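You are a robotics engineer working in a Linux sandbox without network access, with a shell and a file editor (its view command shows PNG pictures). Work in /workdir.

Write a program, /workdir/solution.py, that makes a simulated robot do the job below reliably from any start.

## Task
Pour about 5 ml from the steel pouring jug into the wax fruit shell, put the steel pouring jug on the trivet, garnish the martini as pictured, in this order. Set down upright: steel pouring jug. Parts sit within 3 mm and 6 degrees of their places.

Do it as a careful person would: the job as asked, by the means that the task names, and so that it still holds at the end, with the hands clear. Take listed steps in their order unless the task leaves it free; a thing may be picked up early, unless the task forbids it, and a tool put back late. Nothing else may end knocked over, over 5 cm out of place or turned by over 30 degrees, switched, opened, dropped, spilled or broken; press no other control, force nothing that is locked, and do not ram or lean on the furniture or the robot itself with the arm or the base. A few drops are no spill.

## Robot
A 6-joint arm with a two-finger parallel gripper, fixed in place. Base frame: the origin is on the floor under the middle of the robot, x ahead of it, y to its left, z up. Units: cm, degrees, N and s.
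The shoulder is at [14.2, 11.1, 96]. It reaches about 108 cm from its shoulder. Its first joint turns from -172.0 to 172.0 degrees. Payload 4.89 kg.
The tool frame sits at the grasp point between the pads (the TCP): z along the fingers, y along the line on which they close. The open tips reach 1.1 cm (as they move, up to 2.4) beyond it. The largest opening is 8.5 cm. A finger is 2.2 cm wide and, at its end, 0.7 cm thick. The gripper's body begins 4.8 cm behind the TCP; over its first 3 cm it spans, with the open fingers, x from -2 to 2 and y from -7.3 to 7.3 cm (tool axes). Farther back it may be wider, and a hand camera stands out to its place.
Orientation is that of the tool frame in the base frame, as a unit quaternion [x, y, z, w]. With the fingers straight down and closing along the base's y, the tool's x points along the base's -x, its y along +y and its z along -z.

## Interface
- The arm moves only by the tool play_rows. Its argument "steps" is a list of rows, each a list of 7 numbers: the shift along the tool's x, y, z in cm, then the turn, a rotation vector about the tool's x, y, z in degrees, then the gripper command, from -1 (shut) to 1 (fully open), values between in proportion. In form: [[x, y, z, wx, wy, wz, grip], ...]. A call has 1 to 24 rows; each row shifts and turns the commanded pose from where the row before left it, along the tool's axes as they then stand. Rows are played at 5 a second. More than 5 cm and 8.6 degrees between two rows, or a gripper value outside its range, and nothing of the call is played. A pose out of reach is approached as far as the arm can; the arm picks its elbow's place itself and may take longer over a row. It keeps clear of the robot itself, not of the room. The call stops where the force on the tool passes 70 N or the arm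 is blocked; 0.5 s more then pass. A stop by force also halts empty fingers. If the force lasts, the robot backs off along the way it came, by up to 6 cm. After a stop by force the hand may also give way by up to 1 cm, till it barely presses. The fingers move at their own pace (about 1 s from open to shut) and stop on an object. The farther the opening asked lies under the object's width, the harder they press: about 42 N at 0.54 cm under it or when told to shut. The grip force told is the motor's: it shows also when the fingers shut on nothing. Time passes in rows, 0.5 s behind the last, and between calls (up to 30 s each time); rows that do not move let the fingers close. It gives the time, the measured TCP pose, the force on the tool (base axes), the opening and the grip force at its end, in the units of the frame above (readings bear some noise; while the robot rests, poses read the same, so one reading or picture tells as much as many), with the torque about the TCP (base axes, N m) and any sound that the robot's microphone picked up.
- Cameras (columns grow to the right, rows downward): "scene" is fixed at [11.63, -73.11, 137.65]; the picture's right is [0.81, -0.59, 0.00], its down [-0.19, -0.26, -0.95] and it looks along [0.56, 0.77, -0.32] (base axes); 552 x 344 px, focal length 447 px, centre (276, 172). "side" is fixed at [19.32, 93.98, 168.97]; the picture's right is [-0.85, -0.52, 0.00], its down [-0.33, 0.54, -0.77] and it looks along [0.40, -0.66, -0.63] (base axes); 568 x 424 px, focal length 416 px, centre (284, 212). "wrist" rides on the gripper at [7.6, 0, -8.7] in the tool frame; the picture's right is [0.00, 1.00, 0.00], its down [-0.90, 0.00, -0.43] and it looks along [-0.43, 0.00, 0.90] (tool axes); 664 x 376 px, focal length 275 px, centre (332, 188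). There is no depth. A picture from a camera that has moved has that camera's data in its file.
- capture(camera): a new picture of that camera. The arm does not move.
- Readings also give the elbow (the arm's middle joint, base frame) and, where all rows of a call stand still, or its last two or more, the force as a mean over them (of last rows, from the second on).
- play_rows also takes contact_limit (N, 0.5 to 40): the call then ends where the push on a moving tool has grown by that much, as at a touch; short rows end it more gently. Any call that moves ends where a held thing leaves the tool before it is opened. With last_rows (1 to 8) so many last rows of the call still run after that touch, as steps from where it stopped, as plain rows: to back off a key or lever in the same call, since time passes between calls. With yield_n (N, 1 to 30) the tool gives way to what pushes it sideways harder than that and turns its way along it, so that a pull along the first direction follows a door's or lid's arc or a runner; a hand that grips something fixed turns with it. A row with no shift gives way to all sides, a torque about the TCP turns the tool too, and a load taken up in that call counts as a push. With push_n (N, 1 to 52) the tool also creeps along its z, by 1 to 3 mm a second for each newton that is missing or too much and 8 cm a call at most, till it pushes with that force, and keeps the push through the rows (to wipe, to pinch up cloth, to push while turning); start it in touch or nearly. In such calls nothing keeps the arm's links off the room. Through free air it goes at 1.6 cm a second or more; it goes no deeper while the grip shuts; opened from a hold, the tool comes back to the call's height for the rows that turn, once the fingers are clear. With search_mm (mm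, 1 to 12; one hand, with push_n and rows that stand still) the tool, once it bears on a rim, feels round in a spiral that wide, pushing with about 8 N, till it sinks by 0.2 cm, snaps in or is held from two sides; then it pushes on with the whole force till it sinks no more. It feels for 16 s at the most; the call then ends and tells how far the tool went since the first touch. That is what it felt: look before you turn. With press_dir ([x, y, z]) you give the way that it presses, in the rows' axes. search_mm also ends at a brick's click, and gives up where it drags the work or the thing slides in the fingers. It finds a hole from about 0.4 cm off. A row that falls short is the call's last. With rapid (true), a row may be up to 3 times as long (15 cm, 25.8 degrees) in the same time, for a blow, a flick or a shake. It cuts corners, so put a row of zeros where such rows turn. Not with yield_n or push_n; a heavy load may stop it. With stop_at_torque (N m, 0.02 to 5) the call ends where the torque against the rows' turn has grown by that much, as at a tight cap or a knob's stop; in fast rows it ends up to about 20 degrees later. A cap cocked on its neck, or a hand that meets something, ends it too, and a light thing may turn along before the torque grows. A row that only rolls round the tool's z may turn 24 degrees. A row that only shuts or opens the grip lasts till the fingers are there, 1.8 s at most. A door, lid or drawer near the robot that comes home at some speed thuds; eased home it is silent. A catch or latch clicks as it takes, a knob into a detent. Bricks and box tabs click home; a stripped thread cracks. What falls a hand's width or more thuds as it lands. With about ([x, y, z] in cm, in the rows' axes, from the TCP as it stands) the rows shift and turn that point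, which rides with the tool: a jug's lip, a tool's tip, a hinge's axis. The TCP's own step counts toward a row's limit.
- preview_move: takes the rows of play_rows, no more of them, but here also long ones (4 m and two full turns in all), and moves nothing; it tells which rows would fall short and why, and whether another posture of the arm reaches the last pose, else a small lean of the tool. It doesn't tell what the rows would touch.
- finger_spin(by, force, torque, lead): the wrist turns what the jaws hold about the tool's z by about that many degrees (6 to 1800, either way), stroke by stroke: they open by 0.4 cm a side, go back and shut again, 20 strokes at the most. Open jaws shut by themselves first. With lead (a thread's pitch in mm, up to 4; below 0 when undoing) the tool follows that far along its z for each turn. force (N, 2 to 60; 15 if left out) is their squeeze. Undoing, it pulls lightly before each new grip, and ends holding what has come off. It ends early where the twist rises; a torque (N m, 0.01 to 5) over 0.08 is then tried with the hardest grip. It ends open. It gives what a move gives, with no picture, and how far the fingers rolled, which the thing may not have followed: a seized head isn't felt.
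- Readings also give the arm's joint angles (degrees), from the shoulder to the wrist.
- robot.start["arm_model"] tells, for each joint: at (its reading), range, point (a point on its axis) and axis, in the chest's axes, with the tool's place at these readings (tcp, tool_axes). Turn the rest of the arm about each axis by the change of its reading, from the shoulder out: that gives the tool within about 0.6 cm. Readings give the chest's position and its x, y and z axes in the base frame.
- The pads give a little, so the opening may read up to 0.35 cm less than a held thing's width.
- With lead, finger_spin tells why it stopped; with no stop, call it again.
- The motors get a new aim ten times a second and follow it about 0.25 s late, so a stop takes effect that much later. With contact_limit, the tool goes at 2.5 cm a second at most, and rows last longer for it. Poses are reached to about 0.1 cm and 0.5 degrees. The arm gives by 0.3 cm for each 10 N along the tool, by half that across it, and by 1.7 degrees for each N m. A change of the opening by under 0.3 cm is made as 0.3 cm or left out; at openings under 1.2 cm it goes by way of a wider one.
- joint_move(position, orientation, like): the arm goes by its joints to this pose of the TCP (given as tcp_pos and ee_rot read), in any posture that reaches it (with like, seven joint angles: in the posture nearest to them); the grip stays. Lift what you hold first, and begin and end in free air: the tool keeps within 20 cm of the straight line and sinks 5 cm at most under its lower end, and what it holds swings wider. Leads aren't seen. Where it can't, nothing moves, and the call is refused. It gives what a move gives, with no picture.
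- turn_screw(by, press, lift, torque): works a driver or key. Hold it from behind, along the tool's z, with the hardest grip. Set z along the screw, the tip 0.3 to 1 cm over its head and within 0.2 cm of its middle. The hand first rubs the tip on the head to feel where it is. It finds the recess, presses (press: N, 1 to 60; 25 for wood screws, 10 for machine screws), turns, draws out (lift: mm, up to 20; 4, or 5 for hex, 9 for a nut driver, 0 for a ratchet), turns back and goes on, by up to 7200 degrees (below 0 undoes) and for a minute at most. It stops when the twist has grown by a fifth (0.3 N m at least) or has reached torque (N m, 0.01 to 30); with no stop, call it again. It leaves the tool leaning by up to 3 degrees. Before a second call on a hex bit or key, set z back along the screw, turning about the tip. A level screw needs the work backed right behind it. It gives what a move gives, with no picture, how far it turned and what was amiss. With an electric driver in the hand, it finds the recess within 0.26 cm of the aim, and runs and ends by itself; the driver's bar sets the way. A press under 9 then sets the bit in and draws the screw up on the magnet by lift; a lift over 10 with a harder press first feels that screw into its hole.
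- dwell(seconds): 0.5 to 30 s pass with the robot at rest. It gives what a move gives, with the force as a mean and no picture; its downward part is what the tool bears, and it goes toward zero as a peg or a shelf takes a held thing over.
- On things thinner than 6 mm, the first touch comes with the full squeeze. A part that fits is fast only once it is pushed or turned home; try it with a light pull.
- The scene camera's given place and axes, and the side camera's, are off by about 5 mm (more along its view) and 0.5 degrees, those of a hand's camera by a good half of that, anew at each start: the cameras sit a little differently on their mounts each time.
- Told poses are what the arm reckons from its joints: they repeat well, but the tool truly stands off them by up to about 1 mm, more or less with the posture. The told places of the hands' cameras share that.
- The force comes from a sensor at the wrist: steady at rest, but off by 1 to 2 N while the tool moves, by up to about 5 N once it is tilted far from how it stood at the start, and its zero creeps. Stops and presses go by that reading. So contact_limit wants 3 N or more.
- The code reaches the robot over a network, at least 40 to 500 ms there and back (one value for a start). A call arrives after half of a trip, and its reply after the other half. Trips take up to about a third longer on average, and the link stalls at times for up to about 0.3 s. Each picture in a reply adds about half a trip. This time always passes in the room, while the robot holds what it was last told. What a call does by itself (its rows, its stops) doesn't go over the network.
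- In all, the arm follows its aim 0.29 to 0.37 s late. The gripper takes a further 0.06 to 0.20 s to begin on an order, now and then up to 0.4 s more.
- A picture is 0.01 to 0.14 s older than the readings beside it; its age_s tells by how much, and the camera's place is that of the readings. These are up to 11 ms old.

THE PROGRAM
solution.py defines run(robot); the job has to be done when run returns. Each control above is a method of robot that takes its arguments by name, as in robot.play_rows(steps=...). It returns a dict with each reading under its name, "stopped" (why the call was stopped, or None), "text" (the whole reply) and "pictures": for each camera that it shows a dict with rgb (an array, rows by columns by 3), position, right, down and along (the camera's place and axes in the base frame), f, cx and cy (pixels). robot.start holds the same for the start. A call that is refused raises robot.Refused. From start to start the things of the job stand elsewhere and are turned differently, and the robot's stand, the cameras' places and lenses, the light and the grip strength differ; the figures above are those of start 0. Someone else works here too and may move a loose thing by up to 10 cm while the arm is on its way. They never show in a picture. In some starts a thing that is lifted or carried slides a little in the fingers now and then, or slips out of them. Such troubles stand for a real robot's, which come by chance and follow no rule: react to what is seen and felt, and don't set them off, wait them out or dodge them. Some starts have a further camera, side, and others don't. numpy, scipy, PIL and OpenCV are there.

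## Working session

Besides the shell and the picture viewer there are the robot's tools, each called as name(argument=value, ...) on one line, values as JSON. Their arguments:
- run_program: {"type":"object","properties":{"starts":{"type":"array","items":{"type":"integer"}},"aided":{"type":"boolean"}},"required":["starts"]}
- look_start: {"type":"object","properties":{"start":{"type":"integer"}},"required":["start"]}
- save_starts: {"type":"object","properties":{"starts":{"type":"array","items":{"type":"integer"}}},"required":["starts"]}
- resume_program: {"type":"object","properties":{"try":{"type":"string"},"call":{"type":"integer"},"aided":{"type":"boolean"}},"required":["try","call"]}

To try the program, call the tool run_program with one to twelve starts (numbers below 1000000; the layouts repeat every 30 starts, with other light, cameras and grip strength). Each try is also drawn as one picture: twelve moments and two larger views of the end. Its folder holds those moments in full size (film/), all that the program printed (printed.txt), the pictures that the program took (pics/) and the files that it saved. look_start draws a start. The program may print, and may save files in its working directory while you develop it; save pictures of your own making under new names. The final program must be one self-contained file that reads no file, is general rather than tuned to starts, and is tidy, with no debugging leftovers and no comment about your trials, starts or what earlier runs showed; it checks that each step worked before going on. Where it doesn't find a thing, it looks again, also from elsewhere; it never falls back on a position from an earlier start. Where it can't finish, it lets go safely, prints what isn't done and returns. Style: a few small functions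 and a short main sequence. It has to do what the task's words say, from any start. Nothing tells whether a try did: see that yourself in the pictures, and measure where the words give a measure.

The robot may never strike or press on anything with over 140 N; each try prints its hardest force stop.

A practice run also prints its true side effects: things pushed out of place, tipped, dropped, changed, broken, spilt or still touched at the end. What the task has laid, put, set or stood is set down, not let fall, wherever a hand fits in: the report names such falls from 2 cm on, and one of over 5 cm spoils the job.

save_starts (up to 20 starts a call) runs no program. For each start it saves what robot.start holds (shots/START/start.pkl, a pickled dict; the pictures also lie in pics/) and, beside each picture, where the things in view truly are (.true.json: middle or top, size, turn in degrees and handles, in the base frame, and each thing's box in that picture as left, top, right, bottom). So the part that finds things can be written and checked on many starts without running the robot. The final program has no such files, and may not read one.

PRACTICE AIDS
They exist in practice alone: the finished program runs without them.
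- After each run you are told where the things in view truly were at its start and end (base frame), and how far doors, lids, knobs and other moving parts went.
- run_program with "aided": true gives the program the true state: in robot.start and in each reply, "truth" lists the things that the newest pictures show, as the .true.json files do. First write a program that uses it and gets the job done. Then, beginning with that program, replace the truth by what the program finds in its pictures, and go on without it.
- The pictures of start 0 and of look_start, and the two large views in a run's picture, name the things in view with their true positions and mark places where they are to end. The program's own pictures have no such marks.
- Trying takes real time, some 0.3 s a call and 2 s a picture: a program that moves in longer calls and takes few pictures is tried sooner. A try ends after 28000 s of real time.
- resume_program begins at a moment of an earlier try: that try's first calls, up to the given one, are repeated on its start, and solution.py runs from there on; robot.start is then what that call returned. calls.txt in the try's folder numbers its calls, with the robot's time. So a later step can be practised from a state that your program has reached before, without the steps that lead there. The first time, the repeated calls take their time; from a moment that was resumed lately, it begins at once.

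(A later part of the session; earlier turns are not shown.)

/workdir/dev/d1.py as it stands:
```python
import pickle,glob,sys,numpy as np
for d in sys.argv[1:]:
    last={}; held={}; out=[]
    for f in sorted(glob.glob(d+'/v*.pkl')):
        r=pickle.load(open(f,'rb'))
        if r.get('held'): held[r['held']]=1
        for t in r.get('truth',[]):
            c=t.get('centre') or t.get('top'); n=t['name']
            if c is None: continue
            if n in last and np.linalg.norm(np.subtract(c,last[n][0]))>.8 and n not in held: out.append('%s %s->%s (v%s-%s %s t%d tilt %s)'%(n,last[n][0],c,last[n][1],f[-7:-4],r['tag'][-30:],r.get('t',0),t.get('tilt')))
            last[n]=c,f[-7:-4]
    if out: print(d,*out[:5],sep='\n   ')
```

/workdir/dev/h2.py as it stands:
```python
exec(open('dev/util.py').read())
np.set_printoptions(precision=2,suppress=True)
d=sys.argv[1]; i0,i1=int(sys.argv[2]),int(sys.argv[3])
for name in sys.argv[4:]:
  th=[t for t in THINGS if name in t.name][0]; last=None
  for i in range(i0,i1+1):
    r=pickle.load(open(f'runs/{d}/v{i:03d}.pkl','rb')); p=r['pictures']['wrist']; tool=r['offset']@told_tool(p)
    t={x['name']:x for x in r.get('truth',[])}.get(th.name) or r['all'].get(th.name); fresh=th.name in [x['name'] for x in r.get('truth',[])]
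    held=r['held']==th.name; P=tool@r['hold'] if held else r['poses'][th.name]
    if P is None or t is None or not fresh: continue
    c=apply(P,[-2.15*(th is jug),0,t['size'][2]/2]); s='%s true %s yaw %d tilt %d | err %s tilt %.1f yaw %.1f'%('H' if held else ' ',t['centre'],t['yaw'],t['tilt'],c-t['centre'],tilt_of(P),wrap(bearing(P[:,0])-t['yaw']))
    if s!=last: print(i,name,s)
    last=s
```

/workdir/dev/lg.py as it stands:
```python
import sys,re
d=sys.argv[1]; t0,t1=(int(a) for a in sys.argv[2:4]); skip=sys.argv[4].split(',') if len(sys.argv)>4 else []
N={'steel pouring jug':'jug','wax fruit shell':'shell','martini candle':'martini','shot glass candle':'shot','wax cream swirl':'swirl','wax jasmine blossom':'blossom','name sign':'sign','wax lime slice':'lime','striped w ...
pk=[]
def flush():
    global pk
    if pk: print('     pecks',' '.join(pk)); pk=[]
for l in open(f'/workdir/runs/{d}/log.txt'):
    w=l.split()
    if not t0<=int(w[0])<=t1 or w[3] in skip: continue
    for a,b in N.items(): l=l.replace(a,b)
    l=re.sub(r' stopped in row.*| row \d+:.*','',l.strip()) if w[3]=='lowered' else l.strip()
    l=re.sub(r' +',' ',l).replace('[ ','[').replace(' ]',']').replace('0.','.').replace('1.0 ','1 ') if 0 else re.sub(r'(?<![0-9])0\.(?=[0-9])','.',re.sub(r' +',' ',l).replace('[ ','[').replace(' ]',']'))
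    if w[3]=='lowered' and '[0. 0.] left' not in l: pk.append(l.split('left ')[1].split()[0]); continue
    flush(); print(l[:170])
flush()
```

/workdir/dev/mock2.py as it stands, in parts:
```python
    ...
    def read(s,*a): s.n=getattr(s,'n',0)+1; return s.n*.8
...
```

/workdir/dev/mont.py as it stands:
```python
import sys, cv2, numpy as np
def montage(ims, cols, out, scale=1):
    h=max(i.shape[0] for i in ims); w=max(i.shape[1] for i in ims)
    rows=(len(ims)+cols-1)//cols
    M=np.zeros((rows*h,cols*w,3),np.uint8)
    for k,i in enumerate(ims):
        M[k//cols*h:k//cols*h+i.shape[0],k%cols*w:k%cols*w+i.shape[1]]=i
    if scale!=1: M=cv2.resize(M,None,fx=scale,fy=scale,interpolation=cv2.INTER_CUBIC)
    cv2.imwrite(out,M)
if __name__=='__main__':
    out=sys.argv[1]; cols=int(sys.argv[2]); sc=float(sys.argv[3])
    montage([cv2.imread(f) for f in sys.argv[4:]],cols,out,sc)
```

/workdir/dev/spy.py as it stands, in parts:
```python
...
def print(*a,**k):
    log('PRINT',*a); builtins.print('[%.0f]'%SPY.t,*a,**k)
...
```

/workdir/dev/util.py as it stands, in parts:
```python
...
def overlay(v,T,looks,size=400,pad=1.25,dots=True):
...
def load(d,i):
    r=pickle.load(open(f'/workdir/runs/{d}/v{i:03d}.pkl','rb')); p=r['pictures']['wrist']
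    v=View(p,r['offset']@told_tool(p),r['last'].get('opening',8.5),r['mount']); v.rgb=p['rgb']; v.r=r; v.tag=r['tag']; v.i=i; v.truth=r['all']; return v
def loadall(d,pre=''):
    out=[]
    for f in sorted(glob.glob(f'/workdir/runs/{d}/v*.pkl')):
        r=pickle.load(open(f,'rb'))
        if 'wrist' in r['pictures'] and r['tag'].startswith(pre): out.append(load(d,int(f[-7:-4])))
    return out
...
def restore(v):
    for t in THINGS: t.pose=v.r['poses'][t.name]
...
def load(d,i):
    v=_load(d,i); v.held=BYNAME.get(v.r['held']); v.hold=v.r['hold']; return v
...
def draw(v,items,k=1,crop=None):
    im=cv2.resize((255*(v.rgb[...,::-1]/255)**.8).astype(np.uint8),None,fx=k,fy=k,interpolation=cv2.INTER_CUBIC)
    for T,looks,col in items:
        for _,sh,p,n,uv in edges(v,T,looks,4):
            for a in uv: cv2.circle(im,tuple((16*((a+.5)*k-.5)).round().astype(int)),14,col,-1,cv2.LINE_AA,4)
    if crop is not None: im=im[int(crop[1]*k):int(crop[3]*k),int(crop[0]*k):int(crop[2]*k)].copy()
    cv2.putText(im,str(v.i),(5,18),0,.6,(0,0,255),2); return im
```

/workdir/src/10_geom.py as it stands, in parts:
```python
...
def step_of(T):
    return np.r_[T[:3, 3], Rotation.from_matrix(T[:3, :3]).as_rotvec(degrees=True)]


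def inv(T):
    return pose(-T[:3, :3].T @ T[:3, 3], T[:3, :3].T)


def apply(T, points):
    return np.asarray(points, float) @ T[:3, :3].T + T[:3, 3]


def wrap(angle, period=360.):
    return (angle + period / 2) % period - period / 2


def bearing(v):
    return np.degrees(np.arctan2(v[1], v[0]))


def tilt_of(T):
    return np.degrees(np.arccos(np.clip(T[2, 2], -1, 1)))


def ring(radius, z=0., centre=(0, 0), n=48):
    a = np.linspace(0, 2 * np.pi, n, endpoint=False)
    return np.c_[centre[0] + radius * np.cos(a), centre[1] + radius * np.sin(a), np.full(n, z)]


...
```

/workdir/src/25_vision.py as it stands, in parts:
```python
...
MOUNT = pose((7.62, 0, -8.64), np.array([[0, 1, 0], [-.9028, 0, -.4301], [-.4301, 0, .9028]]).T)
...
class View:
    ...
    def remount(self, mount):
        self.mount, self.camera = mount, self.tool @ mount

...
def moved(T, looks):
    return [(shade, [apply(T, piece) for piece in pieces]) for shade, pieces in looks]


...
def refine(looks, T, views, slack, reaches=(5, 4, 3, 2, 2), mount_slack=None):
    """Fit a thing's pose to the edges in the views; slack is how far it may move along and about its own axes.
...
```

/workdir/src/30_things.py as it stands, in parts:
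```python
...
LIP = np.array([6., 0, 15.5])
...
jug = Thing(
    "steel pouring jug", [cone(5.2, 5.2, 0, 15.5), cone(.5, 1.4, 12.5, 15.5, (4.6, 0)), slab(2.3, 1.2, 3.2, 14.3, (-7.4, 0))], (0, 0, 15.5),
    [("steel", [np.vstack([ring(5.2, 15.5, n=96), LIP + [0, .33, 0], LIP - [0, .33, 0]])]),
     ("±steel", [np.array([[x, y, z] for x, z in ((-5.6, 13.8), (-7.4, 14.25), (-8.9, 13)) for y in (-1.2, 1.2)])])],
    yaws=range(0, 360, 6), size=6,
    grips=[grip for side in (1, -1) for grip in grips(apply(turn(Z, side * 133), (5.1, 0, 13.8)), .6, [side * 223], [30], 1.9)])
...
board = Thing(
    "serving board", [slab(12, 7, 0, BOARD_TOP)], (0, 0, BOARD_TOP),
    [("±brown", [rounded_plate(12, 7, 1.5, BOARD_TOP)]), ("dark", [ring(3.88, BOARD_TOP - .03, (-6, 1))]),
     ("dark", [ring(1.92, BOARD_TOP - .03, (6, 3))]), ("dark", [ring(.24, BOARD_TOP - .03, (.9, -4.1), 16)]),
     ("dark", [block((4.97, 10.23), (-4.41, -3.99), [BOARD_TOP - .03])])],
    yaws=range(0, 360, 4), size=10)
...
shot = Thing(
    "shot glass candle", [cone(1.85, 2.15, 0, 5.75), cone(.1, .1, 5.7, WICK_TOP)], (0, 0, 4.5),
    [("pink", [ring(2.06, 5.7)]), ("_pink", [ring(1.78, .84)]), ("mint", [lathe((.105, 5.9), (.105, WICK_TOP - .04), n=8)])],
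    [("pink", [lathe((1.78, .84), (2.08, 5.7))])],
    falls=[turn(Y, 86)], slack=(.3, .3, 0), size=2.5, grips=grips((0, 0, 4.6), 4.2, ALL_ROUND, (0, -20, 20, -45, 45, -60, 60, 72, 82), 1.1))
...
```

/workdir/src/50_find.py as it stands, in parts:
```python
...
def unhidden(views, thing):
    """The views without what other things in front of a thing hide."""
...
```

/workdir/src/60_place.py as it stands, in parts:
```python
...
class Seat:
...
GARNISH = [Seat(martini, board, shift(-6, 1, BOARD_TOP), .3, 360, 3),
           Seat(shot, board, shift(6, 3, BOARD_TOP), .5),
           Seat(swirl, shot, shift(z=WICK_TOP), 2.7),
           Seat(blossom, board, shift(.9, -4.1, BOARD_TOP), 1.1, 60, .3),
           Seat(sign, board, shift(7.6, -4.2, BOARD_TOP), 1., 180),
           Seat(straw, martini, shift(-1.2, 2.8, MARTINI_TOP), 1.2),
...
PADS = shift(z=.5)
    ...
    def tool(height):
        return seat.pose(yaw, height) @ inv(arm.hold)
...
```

```bash
cd /workdir && sed -i "s/if c is None: continue/if c is None or n=='trivet' or 'cube' in n: continue/" dev/d1.py && python dev/d1.py runs/0*; cat runs/017_start5/printed.txt | head -3; python - <<'E'
import json,glob,numpy as np
# lying / levels over all saved starts
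import collections
Z=collections.defaultdict(collections.Counter)
for k in range(30):
    T={}
    for f in glob.glob(f'/workdir/shots/{k}/**/*.true.json',recursive=True):
        t=json.load(open(f))
        for x in (t if isinstance(t,list) else t['things']): T[x['name']]=x
    for n,x in T.items():
        if 'foot_top_z' in x: Z[n][(x['tilt'],x['centre'][2])]+=1
for n,c in Z.items(): print(n,dict(c))
E
```

```text
runs/006_start5
   wax cream swirl [48.5, 65.9, 92.4]->[56.6, 69.3, 92.4] (v003-004 wax cream swirl t0 tilt 0)
runs/011_start14
   wax fruit shell [61.9, -2.6, 91.1]->[63.5, -0.8, 91.1] (v038-039 pour t0 tilt 0)
runs/011_start28
   wax fruit shell [61.7, 2.6, 91.1]->[63.5, 2.6, 91.1] (v038-039 pour t0 tilt 0)
runs/011_start5
   wax fruit shell [49.6, 14.8, 91.1]->[50.8, 14.2, 91.1] (v038-039 pour t0 tilt 0)
runs/014_start0
   wax fruit shell [63.3, 5.3, 91.1]->[62.9, 8.4, 91.1] (v052-053 gauge t95 tilt 0)
runs/014_start14
   wax fruit shell [61.9, -2.6, 91.1]->[61.5, 0.3, 91.1] (v047-048 gauge t101 tilt 0)
runs/014_start19
   wax fruit shell [55.1, 7.9, 91.1]->[54.5, 10.8, 91.1] (v077-078 gauge t108 tilt 0)
runs/014_start28
   wax fruit shell [61.7, 2.6, 91.1]->[60.7, 5.6, 91.1] (v050-051 gauge t106 tilt 0)
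runs/014_start5
   wax fruit shell [49.6, 14.8, 91.1]->[48.2, 17.9, 91.1] (v045-046 gauge t113 tilt 0)
runs/017_start0
   serving board [63.7, 20.5, 90.9]->[63.6, 21.0, 93.0] (v174-175 assemble/pick t906 tilt 11)
   serving board [63.6, 21.0, 93.0]->[62.6, 27.2, 94.4] (v175-176 semble/insert/views_on_arrival t908 tilt 20)
   martini leaflet [91.0, 37.0, 103.3]->[92.9, 37.4, 103.3] (v175-176 semble/insert/views_on_arrival t908 tilt 0)
   serving board [62.6, 27.2, 94.4]->[63.6, 21.0, 92.6] (v176-177 semble/insert/views_on_arrival t909 tilt 16)
   serving board [63.6, 21.0, 92.6]->[63.4, 21.4, 90.9] (v177-178 assemble/locate/inspect t924 tilt 0)
runs/017_start4
   serving board [44.7, 17.4, 90.9]->[45.5, 18.2, 90.9] (v090-091 assemble/pick/views_on_arrival t481 tilt 0)
   garland stem [100.0, -20.8, 93.4]->[100.2, 11.2, 93.2] (v026-151 assemble/locate/inspect t857 tilt None)
   garland stem [100.2, 11.2, 93.2]->[99.8, 3.7, 92.7] (v151-151 assemble/locate/inspect t857 tilt None)
   garland stem [99.8, 3.7, 92.7]->[100.2, 11.2, 93.2] (v151-152 assemble/pick/views_on_arrival t859 tilt None)
   garland stem [100.2, 11.2, 93.2]->[99.8, 3.7, 92.7] (v156-161 assemble/locate/inspect t885 tilt None)
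runs/017_start5
   garland stem [105.0, -5.8, 93.4]->[105.1, -14.0, 92.6] (v144-144 park_jug/locate/inspect t643 tilt None)
   garland stem [105.1, -14.0, 92.6]->[105.0, -5.8, 93.4] (v146-147 park_jug/locate t649 tilt None)
   garland stem [105.0, -5.8, 93.4]->[103.7, 3.4, 92.6] (v147-147 park_jug/locate t649 tilt None)
   garland stem [103.7, 3.4, 92.6]->[105.0, -5.8, 93.4] (v147-150 park_jug/locate/inspect t659 tilt None)
   garland stem [105.0, -5.8, 93.4]->[105.1, -14.0, 92.6] (v150-150 park_jug/locate/inspect t659 tilt None)
[226] the steel pouring jug was not found
[329] no place to look from
[773] the martini candle does not go in
steel pouring jug {(0, 97.8): 30}
wax fruit shell {(0, 91.1): 30}
serving board {(0, 90.9): 30}
martini candle {(0, 99.9): 24, (86, 94.2): 6}
shot glass candle {(0, 95.6): 26, (86, 92.0): 2, (86, 92.1): 2}
wax cream swirl {(0, 92.4): 19, (30, 91.7): 1, (31, 91.7): 1, (39, 91.8): 2, (34, 91.7): 1, (35, 91.7): 1, (41, 91.8): 1, (43, 91.8): 1, (32, 91.7): 1, (33, 91.7): 1, (28, 91.6): 1}
name sign {(0, 92.4): 30}
wax jasmine blossom {(65, 91.0): 12, (0, 92.3): 9, (43, 91.5): 7, (0, 92.0): 2}
wax lime slice {(0, 92.4): 30}
striped wax straw {(0, 94.2): 29}
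trivet {(0, 90.9): 3}
waxy teaspoon {(0, 90.7): 4}
garnish board {(0, 90.7): 3}
dial thermometer {(2, 100.7): 1}
martini leaflet {(0, 103.3): 1}
```

```bash
cd /workdir && cat > dev/c1.py <<'E'
exec(open('dev/util.py').read())
np.set_printoptions(precision=2,suppress=True)
D=pickle.load(open('dev/cal.pkl','rb'))
for d,c in D.items():
    print(d,'board BA-truth',step_of(inv(c['T0'])@c['board']),'mount',step_of(c['mount']@inv(MOUNT)))
    seen={}
    for f in sorted(glob.glob(f'runs/{d}/v*.pkl')):
        r=pickle.load(open(f,'rb')); T={t['name']:t for t in r.get('truth',[])}; b=r['all'].get(board.name)
        if not b or b['tilt'] or np.abs(np.array(b['centre'][:2])-c['T0'][:2,3]).max()>.01: continue
        for s in GARNISH:
            t=T.get(s.thing.name)
            if t and r['held']!=s.thing.name and s.base is board and t['tilt']<2:
                p=apply(inv(c['board']),t['centre']); 
                if np.linalg.norm(p[:2]-s.mouth[:2,3])<.6: seen.setdefault(s.thing.name,set()).add((*p[:2].round(2),round(t['centre'][2]-t['size'][2]/2,2),round(wrap(t['yaw']-bearing(c['board'][:,0]),s.period),1)))
    for k,v in seen.items(): print('   ',k,[tuple(map(float,x)) for x in v])
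    print('   sets',[(l,load(d,l).held.name[-12:]) for p,l,h in c['sets']])
E
python dev/c1.py
```

```text
017_start0 board BA-truth [-0.02 -0.02 -0.05 -0.   -0.   -0.34] mount [-0.14  0.06  0.19 -0.15 -0.17  0.05]
    martini candle [(-6.07, 1.27, 91.25, -3.7), (-6.07, 1.27, 91.25, -2.7), (-5.97, 1.23, 91.25, -2.7)]
    shot glass candle [(6.05, 3.03, 91.1, -2.7)]
    wax jasmine blossom [(0.84, -4.0, 90.6, -0.7)]
    name sign [(7.48, -4.17, 90.8, -0.7)]
   sets [(64, 'rtini candle'), (73, 'rtini candle'), (84, 'rtini candle'), (98, 'glass candle'), (130, ' cream swirl'), (143, 'mine blossom'), (157, 'name sign'), (165, 'name sign'), (175, 'name sign'), (183, 'ed wax straw'), (193, 'ed wax straw'), (203, 'ed wax straw'), (212, 'x lime slice'), (221, 'x lime slice'), (230, 'x lime slice'), (239, ' fruit shell'), (248, ' fruit shell'), (257, ' fruit shell')]
017_start4 board BA-truth [ 0.09  0.04  0.    0.   -0.    0.14] mount [ 0.37  0.24 -0.24  0.02 -0.1  -0.01]
   sets [(72, 'rtini candle'), (81, 'rtini candle'), (98, 'glass candle'), (107, 'glass candle'), (120, ' cream swirl'), (133, 'mine blossom'), (146, 'name sign'), (155, 'name sign'), (165, 'name sign'), (174, 'name sign'), (182, 'name sign'), (189, 'name sign'), (195, 'name sign'), (203, 'name sign'), (218, 'name sign'), (226, 'ed wax straw'), (234, 'ed wax straw'), (242, 'ed wax straw'), (251, 'x lime slice'), (260, 'x lime slice'), (269, 'x lime slice')]
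017_start5 board BA-truth [-0.05 -0.07 -0.12 -0.   -0.    0.37] mount [-0.1  -0.02 -0.13  0.27  0.05 -0.17]
   sets [(156, 'rtini candle'), (170, 'rtini candle'), (183, 'rtini candle'), (193, 'glass candle'), (207, ' cream swirl'), (224, 'mine blossom'), (238, 'name sign'), (247, 'name sign'), (255, 'name sign'), (264, 'name sign'), (273, 'name sign'), (282, 'name sign')]
017_start12 board BA-truth [-0.04 -0.11 -0.11 -0.   -0.   -0.47] mount [ 0.39  0.1  -0.29 -0.21 -0.09  0.3 ]
    wax jasmine blossom [(0.82, -3.96, 90.6, -4.5), (0.82, -3.96, 90.6, -3.5)]
    name sign [(7.53, -4.07, 90.8, 0.5), (7.43, -4.17, 90.8, 0.5)]
   sets [(104, 'rtini candle'), (114, 'rtini candle'), (124, 'rtini candle'), (149, ' cream swirl'), (160, 'mine blossom'), (170, 'mine blossom'), (180, 'mine blossom'), (194, 'name sign'), (205, 'name sign'), (219, 'ed wax straw'), (230, 'ed wax straw'), (241, 'ed wax straw'), (252, 'ed wax straw'), (263, 'ed wax straw'), (274, 'ed wax straw'), (285, 'ed wax straw'), (296, 'ed wax straw'), (307, 'ed wax straw'), (318, 'x lime slice'), (327, 'x lime slice'), (336, 'x lime slice')]
```

```bash
cd /workdir && python dev/lg.py 017_start5 0 20 | head -8;  python dev/lg.py 017_start5 455 660 | cut -c1-100 | tr '\n' ';'; echo; python dev/h2.py 017_start5 100 142 jug | cut -c1-110; python dev/h2.py 017_start12 50 85 jug | cut -c1-110
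```

```text
4 v2 c4 sweep trivet [.89 75.74 -38.6 92.47] [.42 69.82 -17.25 91.67]
11 v6 c12 sweep leaflet [.15 54.9 26.82 89.79] [.15 54.9 26.82 89.79]
11 v6 c12 sweep jug [.51 54.44 35.26 105.98] [.49 50.8 4.39 105.02]
11 v6 c12 sweep garnish board [.72 50.74 64.11 91.33] [.69 50.74 64.11 91.33]
11 v6 c12 sweep board [.49 50.5 68.96 91.86] [.43 76.71 28.25 91.75]
11 v6 c12 sweep shell [.96 48.61 15.85 92.95] [.25 42.3 56.53 92.96]
463 v99 c200 inspect shell .84 [-.04 -.11 -.74] .00;471 v102 c206 inspect jug .66 [-.05 -.04 .08] .00;480 v105 c213 refit jug .70 [.05 -.05 .13 -0. -0. .07] 3;485 v105 c215 gripped jug [.33 .35 -.25 -.43 .07 .23] .60 25.40 [.6 -1.6 1.7];486 v105 c216 lifted .60 25.60 [.6 -.5 -5.];487 v107 c218 hold .69 [.06 .24 -.03 -1.48 -.24 2.45];512 v108 c225 hold .47 [-.05 .01 0. -.1 -.1 -.38];517 v110 c229 nod 78.50 .00;521 v111 c231 nod 78.90 .00;524 v112 c233 nod 79.30 .00;528 v113 c235 nod 79.70 .00;531 v114 c237 nod 80.10 .00;534 v115 c239 nod 80.50 .00;538 v116 c241 nod 80.90 .00;541 v117 c243 nod 81.30 .00;545 v118 c245 nod 81.70 .00;548 v119 c247 nod 82.10 .00;552 v120 c249 nod 82.50 .00;555 v121 c251 nod 82.90 .00;558 v122 c253 nod 83.30 .00;562 v123 c255 nod 83.70 .00;565 v124 c257 nod 84.10 .00;569 v125 c259 nod 84.50 .00;572 v126 c261 nod 84.90 .00;576 v127 c263 nod 85.30 .00;579 v128 c265 nod 85.70 .00;582 v129 c267 nod 86.10 .00;586 v130 c269 nod 86.50 .52;589 v131 c271 nod 86.55 .93;593 v132 c273 nod 86.59 1.85;596 v133 c275 nod 86.69 2.30;600 v134 c277 nod 86.73 2.76;603 v135 c279 nod 86.78 3.15;606 v136 c281 nod 87.02 3.35;610 v137 c283 nod 87.24 3.87;613 v138 c285 nod 87.29 4.19;617 v139 c287 nod 87.52 5.20;626 v141 c291 hold .29 [-.26 .02 -.01 -.1 2.73 2.52];634 v141 c294 jug down 1.55;643 v144 c302 inspect jug .24 [.51 -.08 -.98] .00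;650 v147 c308 sweep jug [.54 72.98 -19.55 107.33] [.21 74.42 -14.14 105.77];659 v150 c314 inspect jug .61 [.02 .01 .02] .00;
100 jug   true [51.6, 1.4, 97.8] yaw -45 tilt 0 | err [ 0.01  0.23 -0.34] tilt 0.0 yaw -0.4
103 jug   true [51.6, 1.4, 97.8] yaw -45 tilt 0 | err [-0.04  0.19 -0.26] tilt 0.0 yaw -0.4
106 jug H true [51.0, 1.3, 100.1] yaw -48 tilt 0 | err [ 0.16  0.3  -0.03] tilt 0.0 yaw 2.3
107 jug H true [51.0, 1.3, 100.1] yaw -48 tilt 0 | err [ 0.15  0.3  -0.04] tilt 0.0 yaw 2.3
108 jug H true [50.1, 8.0, 102.4] yaw 68 tilt 65 | err [-0.52  0.29  0.49] tilt 67.8 yaw -3.7
109 jug H true [51.0, 4.8, 99.3] yaw 59 tilt 73 | err [-0.59  0.32  0.53] tilt 75.7 yaw -6.7
110 jug H true [50.9, 4.7, 99.2] yaw 59 tilt 73 | err [-0.55  0.39  0.56] tilt 75.5 yaw -6.5
111 jug H true [51.0, 4.8, 99.2] yaw 59 tilt 73 | err [-0.66  0.3   0.53] tilt 75.9 yaw -7.2
112 jug H true [51.0, 4.9, 99.1] yaw 58 tilt 73 | err [-0.68  0.3   0.59] tilt 76.4 yaw -7.4
113 jug H true [51.0, 4.9, 99.0] yaw 58 tilt 73 | err [-0.65  0.35  0.61] tilt 76.7 yaw -7.8
114 jug H true [51.0, 4.9, 99.0] yaw 57 tilt 74 | err [-0.69  0.32  0.59] tilt 77.2 yaw -7.4
115 jug H true [51.0, 5.0, 99.0] yaw 57 tilt 74 | err [-0.71  0.32  0.58] tilt 77.6 yaw -8.4
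116 jug H true [50.9, 5.0, 99.0] yaw 56 tilt 75 | err [-0.63  0.33  0.54] tilt 78.0 yaw -9.0
117 jug H true [51.0, 5.0, 98.8] yaw 56 tilt 75 | err [-0.66  0.35  0.63] tilt 78.2 yaw -8.8
118 jug H true [51.0, 5.1, 98.8] yaw 55 tilt 75 | err [-0.71  0.32  0.67] tilt 78.6 yaw -9.0
119 jug H true [51.0, 5.1, 98.8] yaw 55 tilt 75 | err [-0.74  0.38  0.6 ] tilt 79.0 yaw -9.8
120 jug H true [51.0, 5.1, 98.7] yaw 55 tilt 76 | err [-0.67  0.4   0.62] tilt 79.4 yaw -10.4
121 jug H true [51.0, 5.1, 98.8] yaw 54 tilt 76 | err [-0.78  0.4   0.6 ] tilt 80.1 yaw -10.8
122 jug H true [51.0, 5.2, 98.8] yaw 54 tilt 76 | err [-0.77  0.38  0.66] tilt 80.3 yaw -11.4
123 jug H true [51.0, 5.2, 98.8] yaw 53 tilt 77 | err [-0.79  0.39  0.71] tilt 80.8 yaw -11.9
124 jug H true [51.0, 5.3, 98.8] yaw 53 tilt 77 | err [-0.78  0.35  0.73] tilt 81.2 yaw -12.7
125 jug H true [51.0, 5.3, 99.0] yaw 52 tilt 77 | err [-0.8   0.42  0.67] tilt 81.6 yaw -12.5
126 jug H true [51.0, 5.4, 99.0] yaw 52 tilt 78 | err [-0.83  0.37  0.7 ] tilt 81.9 yaw -13.5
127 jug H true [51.0, 5.4, 99.0] yaw 52 tilt 78 | err [-0.82  0.38  0.73] tilt 82.2 yaw -14.2
128 jug H true [51.1, 5.5, 99.1] yaw 51 tilt 78 | err [-0.93  0.33  0.75] tilt 82.6 yaw -14.5
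129 jug H true [51.1, 5.6, 99.1] yaw 51 tilt 78 | err [-0.93  0.32  0.71] tilt 82.8 yaw -15.1
130 jug H true [51.1, 5.6, 99.2] yaw 50 tilt 79 | err [-0.92  0.33  0.7 ] tilt 83.5 yaw -15.8
131 jug H true [51.1, 5.5, 99.2] yaw 50 tilt 79 | err [-0.98  0.42  0.75] tilt 83.5 yaw -15.8
132 jug H true [51.1, 5.6, 99.2] yaw 50 tilt 79 | err [-0.93  0.38  0.74] tilt 83.6 yaw -16.0
133 jug H true [51.1, 5.5, 99.2] yaw 50 tilt 79 | err [-0.99  0.41  0.72] tilt 83.7 yaw -16.2
134 jug H true [51.1, 5.6, 99.2] yaw 50 tilt 79 | err [-0.93  0.34  0.74] tilt 83.7 yaw -16.5
135 jug H true [51.1, 5.6, 99.2] yaw 50 tilt 79 | err [-0.97  0.36  0.75] tilt 83.8 yaw -16.7
136 jug H true [51.2, 5.6, 99.2] yaw 50 tilt 79 | err [-1.04  0.36  0.8 ] tilt 84.1 yaw -17.5
137 jug H true [51.1, 5.6, 99.2] yaw 50 tilt 79 | err [-0.99  0.41  0.82] tilt 84.0 yaw -17.1
138 jug H true [51.2, 5.7, 99.2] yaw 50 tilt 79 | err [-1.06  0.31  0.8 ] tilt 84.4 yaw -18.3
139 jug H true [51.2, 5.7, 99.3] yaw 50 tilt 79 | err [-1.03  0.35  0.75] tilt 84.5 yaw -18.4
141 jug H true [49.8, 11.5, 100.4] yaw 87 tilt 9 | err [-0.81 -0.98  0.67] tilt 0.0 yaw -0.1
142 jug   true [71.3, -20.9, 99.6] yaw 40 tilt 0 | err [-1.46  0.02  0.93] tilt 0.0 yaw 5.1
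50 jug   true [58.1, -5.8, 97.8] yaw 67 tilt 0 | err [-0.07 -0.18  0.02] tilt 0.0 yaw 0.7
53 jug   true [58.1, -5.8, 97.8] yaw 67 tilt 0 | err [-0.07 -0.23 -0.06] tilt 0.0 yaw 0.0
62 jug   true [58.1, -5.8, 97.8] yaw 67 tilt 0 | err [-0.09 -0.24 -0.06] tilt 0.0 yaw 0.2
65 jug H true [57.8, -5.9, 100.3] yaw 68 tilt 0 | err [ 0.18  0.02 -0.01] tilt 0.2 yaw -0.8
66 jug H true [57.8, -5.9, 100.3] yaw 68 tilt 0 | err [ 0.18  0.01 -0.01] tilt 0.2 yaw -0.8
67 jug H true [56.0, 10.2, 103.0] yaw 145 tilt 67 | err [-0.01  0.04  0.04] tilt 67.6 yaw 0.3
68 jug H true [56.8, 7.0, 99.9] yaw 158 tilt 75 | err [-0.01  0.09 -0.01] tilt 75.6 yaw -0.5
69 jug H true [56.9, 6.9, 99.9] yaw 157 tilt 75 | err [-0.06  0.09 -0.02] tilt 75.5 yaw 0.2
70 jug H true [56.8, 7.1, 99.8] yaw 158 tilt 76 | err [0.05 0.02 0.02] tilt 75.8 yaw -0.2
71 jug H true [56.8, 7.1, 99.8] yaw 159 tilt 76 | err [-0.    0.03 -0.02] tilt 76.3 yaw -0.1
72 jug H true [56.8, 7.1, 99.8] yaw 160 tilt 76 | err [ 0.05  0.07 -0.01] tilt 76.6 yaw -0.3
73 jug H true [56.8, 7.2, 99.7] yaw 160 tilt 77 | err [0.05 0.05 0.08] tilt 77.2 yaw 0.6
74 jug H true [56.8, 7.2, 99.6] yaw 161 tilt 77 | err [0.03 0.06 0.04] tilt 77.6 yaw 0.5
75 jug H true [56.9, 7.3, 99.6] yaw 162 tilt 78 | err [-0.03  0.03  0.03] tilt 77.9 yaw 0.2
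76 jug H true [56.8, 7.3, 99.6] yaw 163 tilt 78 | err [-0.01  0.05  0.02] tilt 78.3 yaw -0.1
77 jug H true [56.8, 7.3, 99.5] yaw 163 tilt 78 | err [-0.03  0.07  0.04] tilt 78.7 yaw 0.8
78 jug H true [56.7, 7.3, 99.5] yaw 164 tilt 79 | err [ 0.06  0.1  -0.02] tilt 79.1 yaw 0.8
79 jug H true [56.7, 7.4, 99.4] yaw 165 tilt 79 | err [0.04 0.09 0.07] tilt 79.4 yaw 0.3
80 jug H true [56.7, 7.4, 99.4] yaw 166 tilt 79 | err [0.04 0.05 0.06] tilt 79.8 yaw 0.3
81 jug H true [56.8, 7.4, 99.5] yaw 166 tilt 79 | err [ 0.04  0.12 -0.  ] tilt 79.9 yaw 0.7
82 jug H true [56.7, 7.4, 99.4] yaw 166 tilt 80 | err [0.07 0.07 0.06] tilt 80.0 yaw 0.7
83 jug H true [56.7, 7.4, 99.4] yaw 166 tilt 80 | err [0.04 0.1  0.06] tilt 80.0 yaw 0.5
84 jug H true [56.7, 7.5, 99.5] yaw 166 tilt 80 | err [0.04 0.05 0.02] tilt 80.0 yaw 0.8
```

```bash
cd /workdir && cat > dev/c2.py <<'E'
exec(open('dev/util.py').read())
ims=[]
for d,ids in (('017_start0',(92,93,97,103,104,134)),('017_start5',(187,188,192,198,199,212)),('017_start4',(101,102,106,111,112,124))):
    for i in ids:
        v=load(d,i); n=load(d,i+3); T=n.r['poses'][shot.name]
        if T is None: T=v.r['poses'][shot.name]
        restore(v); shot.pose=T
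        ims.append(overlay(list(unhidden([v],shot))[0],T,shot.looks,240,1.3))
montage(ims,6,'dev/m.png',1)
E
python dev/c2.py
```

```text
(no output)
```

View /workdir/dev/m.png

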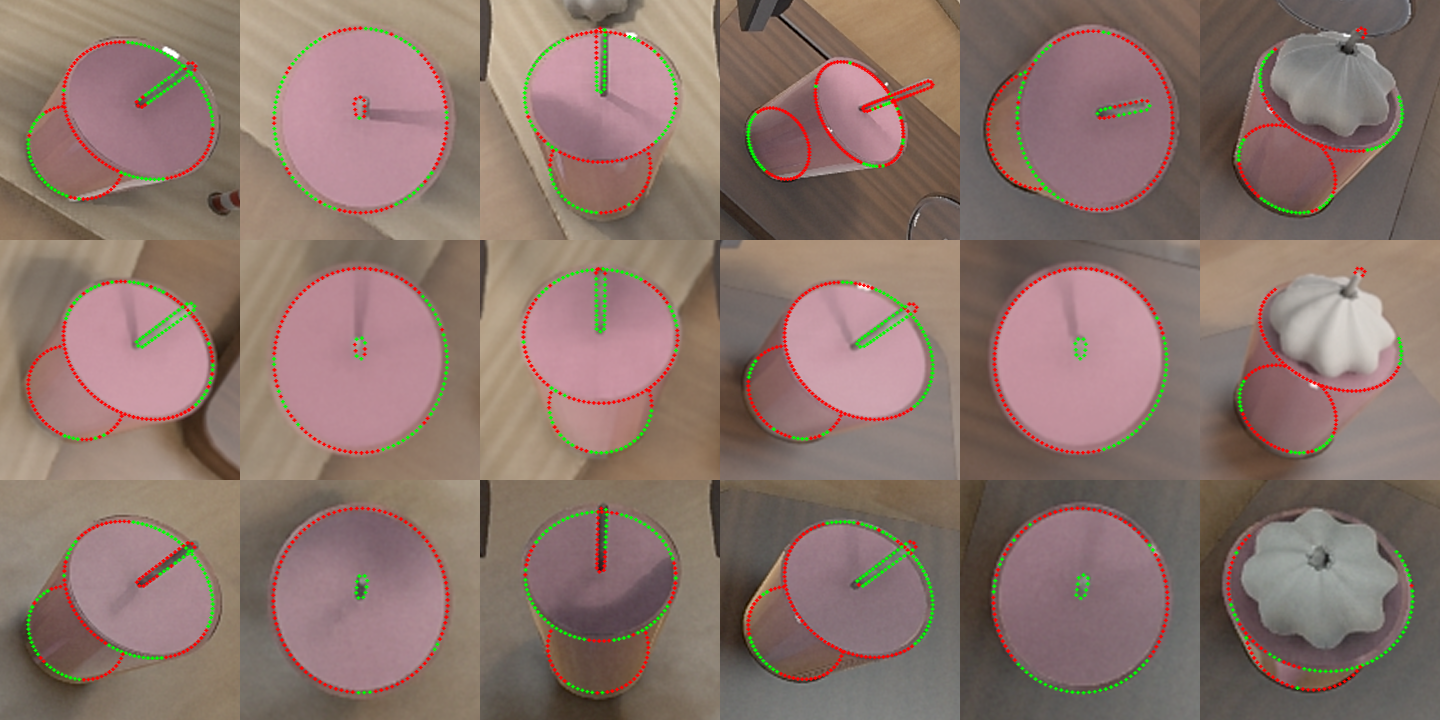

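```bash
cd /workdir && for d in 0 4 5 12; do grep gripped runs/017_start$d/log.txt | sed -E 's/.*gripped ([a-z ]+) \[([^]]*)\] ([0-9.]+) ([0-9.]+).*/\1 \3 \4/' | sort | uniq | awk '{printf "%s %s %s; ", $(NF-2), $(NF-1), $NF}' | cut -c1-500; echo; done; cat > dev/c3.py <<'E'
exec(open('dev/util.py').read())
ims=[]
for d,ids in (('017_start5',(106,108,110,125,139,141)),('017_start12',(66,67,84))):
    for i in ids:
        v=load(d,i); ims.append(draw(v,[(v.tool@v.hold,jug.looks[:1],(0,255,255))],.7))
montage(ims,3,'dev/m.png',1)
E
python dev/c3.py
```

```text
candle 0.77 41.50; candle 0.77 41.70; candle 0.77 42.10; sign 0.29 36.60; sign 0.29 37.00; sign 0.33 36.50; candle 4.25 40.30; jug 0.73 41.40; straw 0.59 39.70; straw 0.59 40.00; straw 0.59 40.30; swirl 3.17 27.60; shell 4.25 39.90; shell 4.25 40.50; blossom 3.48 25.40; slice 0.59 39.80; slice 0.59 40.20; slice 0.59 40.50; 

candle 0.75 41.70; sign 0.27 36.20; sign 0.27 36.30; sign 0.27 36.40; sign 0.27 36.60; sign 0.27 36.90; sign 0.33 36.30; sign 0.33 36.80; candle 4.20 32.30; candle 4.23 32.30; candle 4.23 32.70; jug 0.63 42.00; straw 0.60 39.70; straw 0.60 39.90; straw 0.60 40.10; swirl 3.15 24.00; blossom 3.51 24.80; slice 0.60 39.90; slice 0.60 40.30; 

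candle 0.76 25.90; candle 0.76 26.10; candle 0.76 26.20; sign 0.28 20.50; sign 0.28 20.70; sign 0.28 21.10; sign 0.28 21.20; sign 0.28 21.30; sign 0.32 20.70; candle 4.24 20.30; jug 0.60 25.40; swirl 3.16 17.50; blossom 3.48 17.90; 

candle 0.75 43.40; candle 0.75 43.70; sign 0.28 38.90; sign 0.28 39.00; candle 4.20 25.60; candle 4.20 26.00; candle 4.25 25.90; jug 0.65 43.70; straw 0.55 41.70; straw 0.55 41.80; straw 0.55 42.20; straw 0.60 41.60; straw 0.60 41.80; straw 0.60 42.00; straw 0.60 42.20; swirl 3.15 24.80; swirl 3.15 25.20; blossom 3.45 25.20; blossom 3.48 25.60; blossom 3.55 26.60; slice 0.60 41.70; slice 0.60 42.10; slice 0.60 42.70; 
```

View /workdir/dev/m.png

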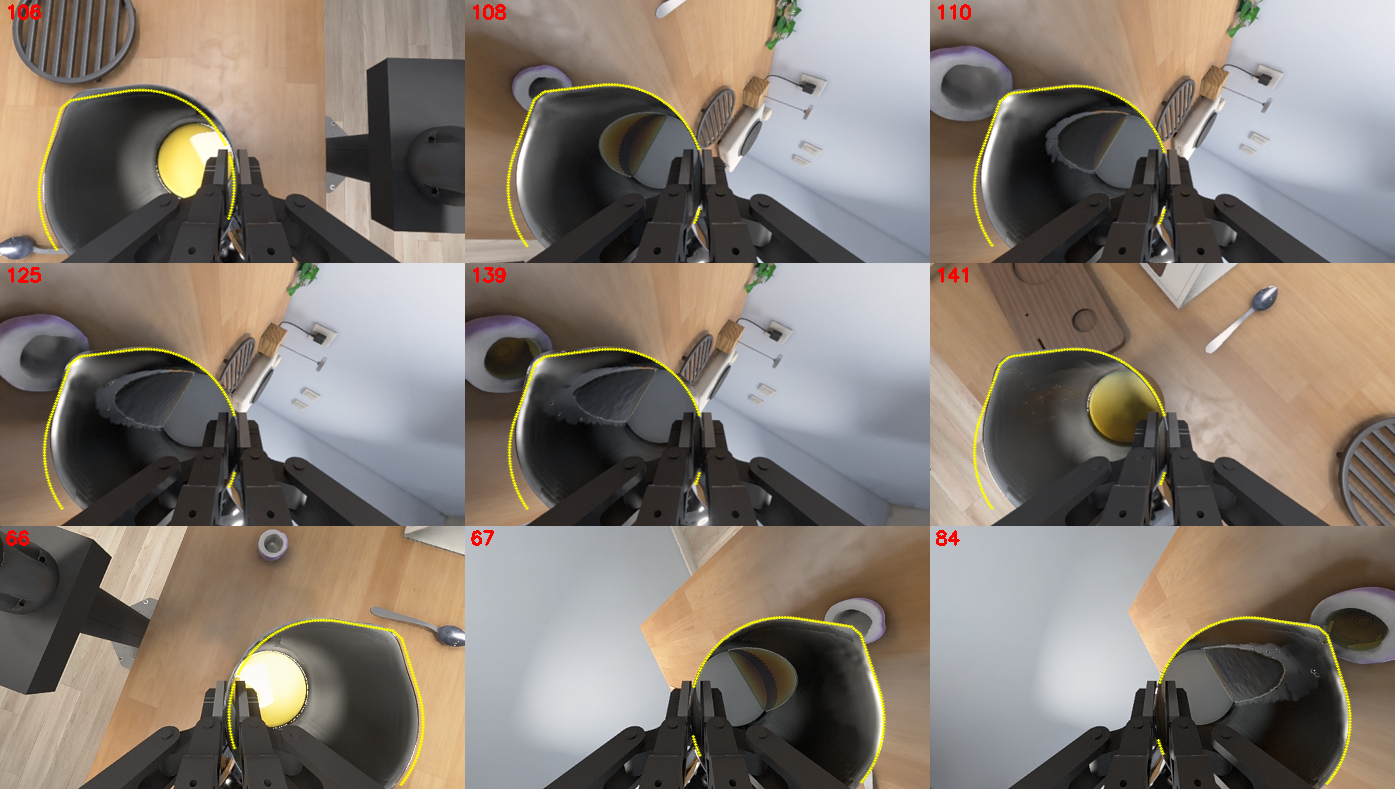

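```bash
cd /workdir && cat > dev/c4.py <<'E'
exec(open('dev/util.py').read())
np.set_printoptions(precision=2,suppress=True)
D=pickle.load(open('dev/cal.pkl','rb'))
def terr(v,H):
    t={x['name']:x for x in v.r['truth']}.get(jug.name)
    P=v.tool@H; return (apply(P,[-2.15,0,7.75])-t['centre']), round(tilt_of(P)-t['tilt'],1), round(wrap(bearing(P[:,0])-t['yaw']),1)
for d in D:
    V=[v for v in loadall(d) if v.held is jug][:60]
    H=V[0].hold; print(d); out=[]
    for k,v in enumerate(V):
        v.remount(D[d]['mount']); up=tilt_of(v.tool@H)<30
        looks=[jug.looks[0]]+[("yellow", [ring(4.95, .9)])]*int(up)
        s,T=refine(moved(inv(PADS)@H,looks),v.tool@PADS,[v],[.15,.05,.1,1,1.5,2] if k==0 else eval(sys.argv[1]),(20,14,10,7,5,3,2,2))
        st=step_of(inv(v.tool@PADS)@T); H=inv(v.tool)@T@inv(PADS)@H
        if k<5 or k%6==0 or k>len(V)-3:
            try: print('  ',v.i,'%.2f'%s,st,*terr(v,H),'lip',apply(H,LIP))
            except TypeError: pass
E
python dev/c4.py "[.03,0,.03,.1,3,.1]"
```

```text
017_start0
   32 0.82 [ 0.16 -0.26 -0.11 -1.33  0.69  2.71] [0.05 0.04 0.02] -0.6 -1.5 lip [4.44 9.16 0.89]
   33 0.80 [ 0.   -0.   -0.    0.01  0.01  0.02] [0.06 0.04 0.02] -1.0 -1.5 lip [4.44 9.16 0.89]
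   34 0.68 [-0.01 -0.   -0.06 -0.09  0.26 -0.03] [0.01 0.06 0.07] 0.4 -2.6 lip [4.43 9.16 0.8 ]
   35 0.57 [ 0.01 -0.   -0.02 -0.04  1.18 -0.03] [-0.16  0.07  0.02] -0.1 -3.5 lip [4.45 9.16 0.68]
   36 0.57 [ 0.    0.   -0.   -0.01  0.15 -0.02] [-0.12  0.06  0.03] -0.9 -3.5 lip [4.45 9.16 0.67]
   38 0.57 [ 0.   -0.    0.01 -0.01 -0.02 -0.02] [-0.08  0.1   0.02] -0.1 -3.9 lip [4.46 9.16 0.67]
   44 0.57 [ 0.    0.    0.   -0.02  0.13 -0.02] [-0.12  0.09 -0.02] 0.1 -3.2 lip [4.51 9.15 0.67]
   50 0.54 [-0.    0.   -0.   -0.02  0.42 -0.02] [-0.09  0.05 -0.02] -0.1 -3.7 lip [4.53 9.14 0.63]
   54 0.54 [ 0.   -0.    0.   -0.02  0.02 -0.02] [-0.1   0.09  0.04] -0.2 -3.3 lip [4.54 9.13 0.6 ]
   55 0.69 [-0.03  0.    0.03  0.16 -0.04  0.07] [-0.02 -0.02 -0.02] -2.0 -0.9 lip [4.5  9.14 0.65]
017_start4
   38 0.67 [ 0.09 -0.26  0.12 -0.06 -0.8  -0.26] [0.05 0.02 0.05] -1.0 -0.0 lip [4.73 8.91 1.39]
   39 0.79 [ 0.   -0.    0.02  0.02  0.09  0.01] [0.07 0.04 0.03] -1.0 -0.0 lip [4.73 8.91 1.41]
   40 0.77 [-0.02 -0.   -0.11 -0.14  1.29 -0.03] [0.09 0.06 0.07] 0.1 -2.4 lip [4.74 8.91 1.17]
   41 0.70 [-0.    0.   -0.03 -0.01  1.18 -0.01] [-0.07  0.11  0.07] -0.3 -3.2 lip [4.75 8.91 1.05]
   42 0.71 [ 0.   -0.   -0.    0.02  0.09 -0.01] [-0.09  0.18  0.07] -0.2 -3.5 lip [4.75 8.91 1.04]
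   44 0.68 [ 0.    0.   -0.    0.02  0.16  0.  ] [-0.09  0.14  0.11] -0.3 -4.1 lip [4.76 8.91 1.03]
   50 0.65 [ 0.    0.    0.    0.03 -0.05 -0.  ] [-0.05  0.13  0.05] -0.2 -3.1 lip [4.78 8.91 1.02]
   55 0.69 [ 0.   -0.    0.    0.02 -0.22 -0.  ] [0.   0.12 0.1 ] -0.5 -3.0 lip [4.79 8.91 1.03]
   56 0.83 [-0.04 -0.    0.04  0.05 -0.51  0.02] [ 0.02 -0.01  0.11] -2.0 -0.6 lip [4.74 8.91 1.11]
017_start5
   106 0.70 [ 0.05  0.22 -0.05 -1.35 -0.02  2.25] [0.02 0.11 0.04] 0.0 -0.3 lip [ 4.73 -8.78  1.64]
   107 0.72 [-0.    0.    0.    0.02 -0.09  0.02] [0.02 0.12 0.03] 0.0 -0.3 lip [ 4.73 -8.77  1.64]
   108 0.45 [-0.07 -0.   -0.01  0.   -1.02 -0.07] [-0.69  0.22  0.58] 3.2 -4.1 lip [ 4.63 -8.78  1.71]
   109 0.36 [-0.01 -0.    0.04 -0.08  2.06  0.03] [-0.52  0.32  0.41] 1.8 -4.7 lip [ 4.66 -8.78  1.6 ]
   110 0.56 [-0.   -0.    0.22 -0.31  5.01 -0.05] [0.16 0.33 0.03] -0.6 1.7 lip [ 4.74 -8.78  1.46]
   112 0.57 [-0.04  0.    0.02 -0.02 -1.83 -0.03] [-0.17  0.09  0.2 ] 1.4 -1.7 lip [ 4.64 -8.78  1.7 ]
   118 0.46 [-0.01 -0.    0.03 -0.07  0.99 -0.01] [-0.58 -0.12  0.58] 4.0 -9.9 lip [ 4.43 -8.78  2.18]
   124 0.46 [ 0.   -0.   -0.   -0.01  0.12  0.  ] [-0.41 -0.13  0.52] 3.6 -10.1 lip [ 4.47 -8.78  2.09]
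   130 0.48 [ 0.   -0.   -0.   -0.    0.48 -0.  ] [-0.42 -0.13  0.44] 3.5 -10.9 lip [ 4.51 -8.78  2.02]
   136 0.49 [ 0.   -0.    0.   -0.    0.24 -0.01] [-0.47 -0.1   0.51] 3.8 -11.0 lip [ 4.52 -8.78  1.97]
   140 0.50 [ 0.    0.    0.    0.   -0.05 -0.02] [-0.4  -0.11  0.45] 3.9 -11.0 lip [ 4.52 -8.78  1.94]
   141 0.67 [ 0.04 -0.   -0.06  0.21  6.03  0.09] [ 0.08 -0.05  0.04] 0.6 0.0 lip [ 4.7  -8.78  1.37]
017_start12
   65 0.74 [ 0.   -0.2   0.03  0.49 -0.41 -0.57] [-0.01 -0.03 -0.04] 0.0 -0.1 lip [4.72 8.94 1.34]
   66 0.75 [ 0.   -0.    0.    0.01 -0.05 -0.  ] [-0.01 -0.04 -0.04] 0.0 -0.1 lip [4.72 8.94 1.35]
   67 0.68 [-0.04  0.   -0.08 -0.1   1.44  0.01] [-0.01  0.03  0.02] -0.2 -1.7 lip [4.7  8.95 1.13]
   68 0.59 [-0.   -0.    0.08  0.08 -3.62 -0.  ] [0.29 0.09 0.15] 2.2 3.8 lip [4.64 8.94 1.53]
   69 0.57 [-0.01 -0.    0.02  0.01 -0.3   0.  ] [0.26 0.08 0.15] 2.2 5.0 lip [4.63 8.94 1.57]
   71 0.56 [-0.   -0.    0.   -0.    0.06 -0.01] [0.34 0.03 0.17] 2.1 5.2 lip [4.63 8.94 1.6 ]
   77 0.57 [-0.   -0.    0.   -0.01  0.03 -0.01] [0.28 0.07 0.2 ] 2.3 6.2 lip [4.65 8.94 1.56]
   83 0.57 [-0.   -0.   -0.   -0.01  0.07 -0.01] [0.34 0.09 0.21] 1.5 5.9 lip [4.65 8.93 1.55]
   85 0.57 [-0.   -0.    0.   -0.01 -0.02 -0.01] [0.35 0.04 0.17] 1.4 6.1 lip [4.66 8.93 1.55]
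   86 0.68 [ 0.02 -0.   -0.03 -0.07  8.49 -0.05] [-0.03 -0.13 -0.07] -0.5 -0.9 lip [4.78 8.93 0.81]
```

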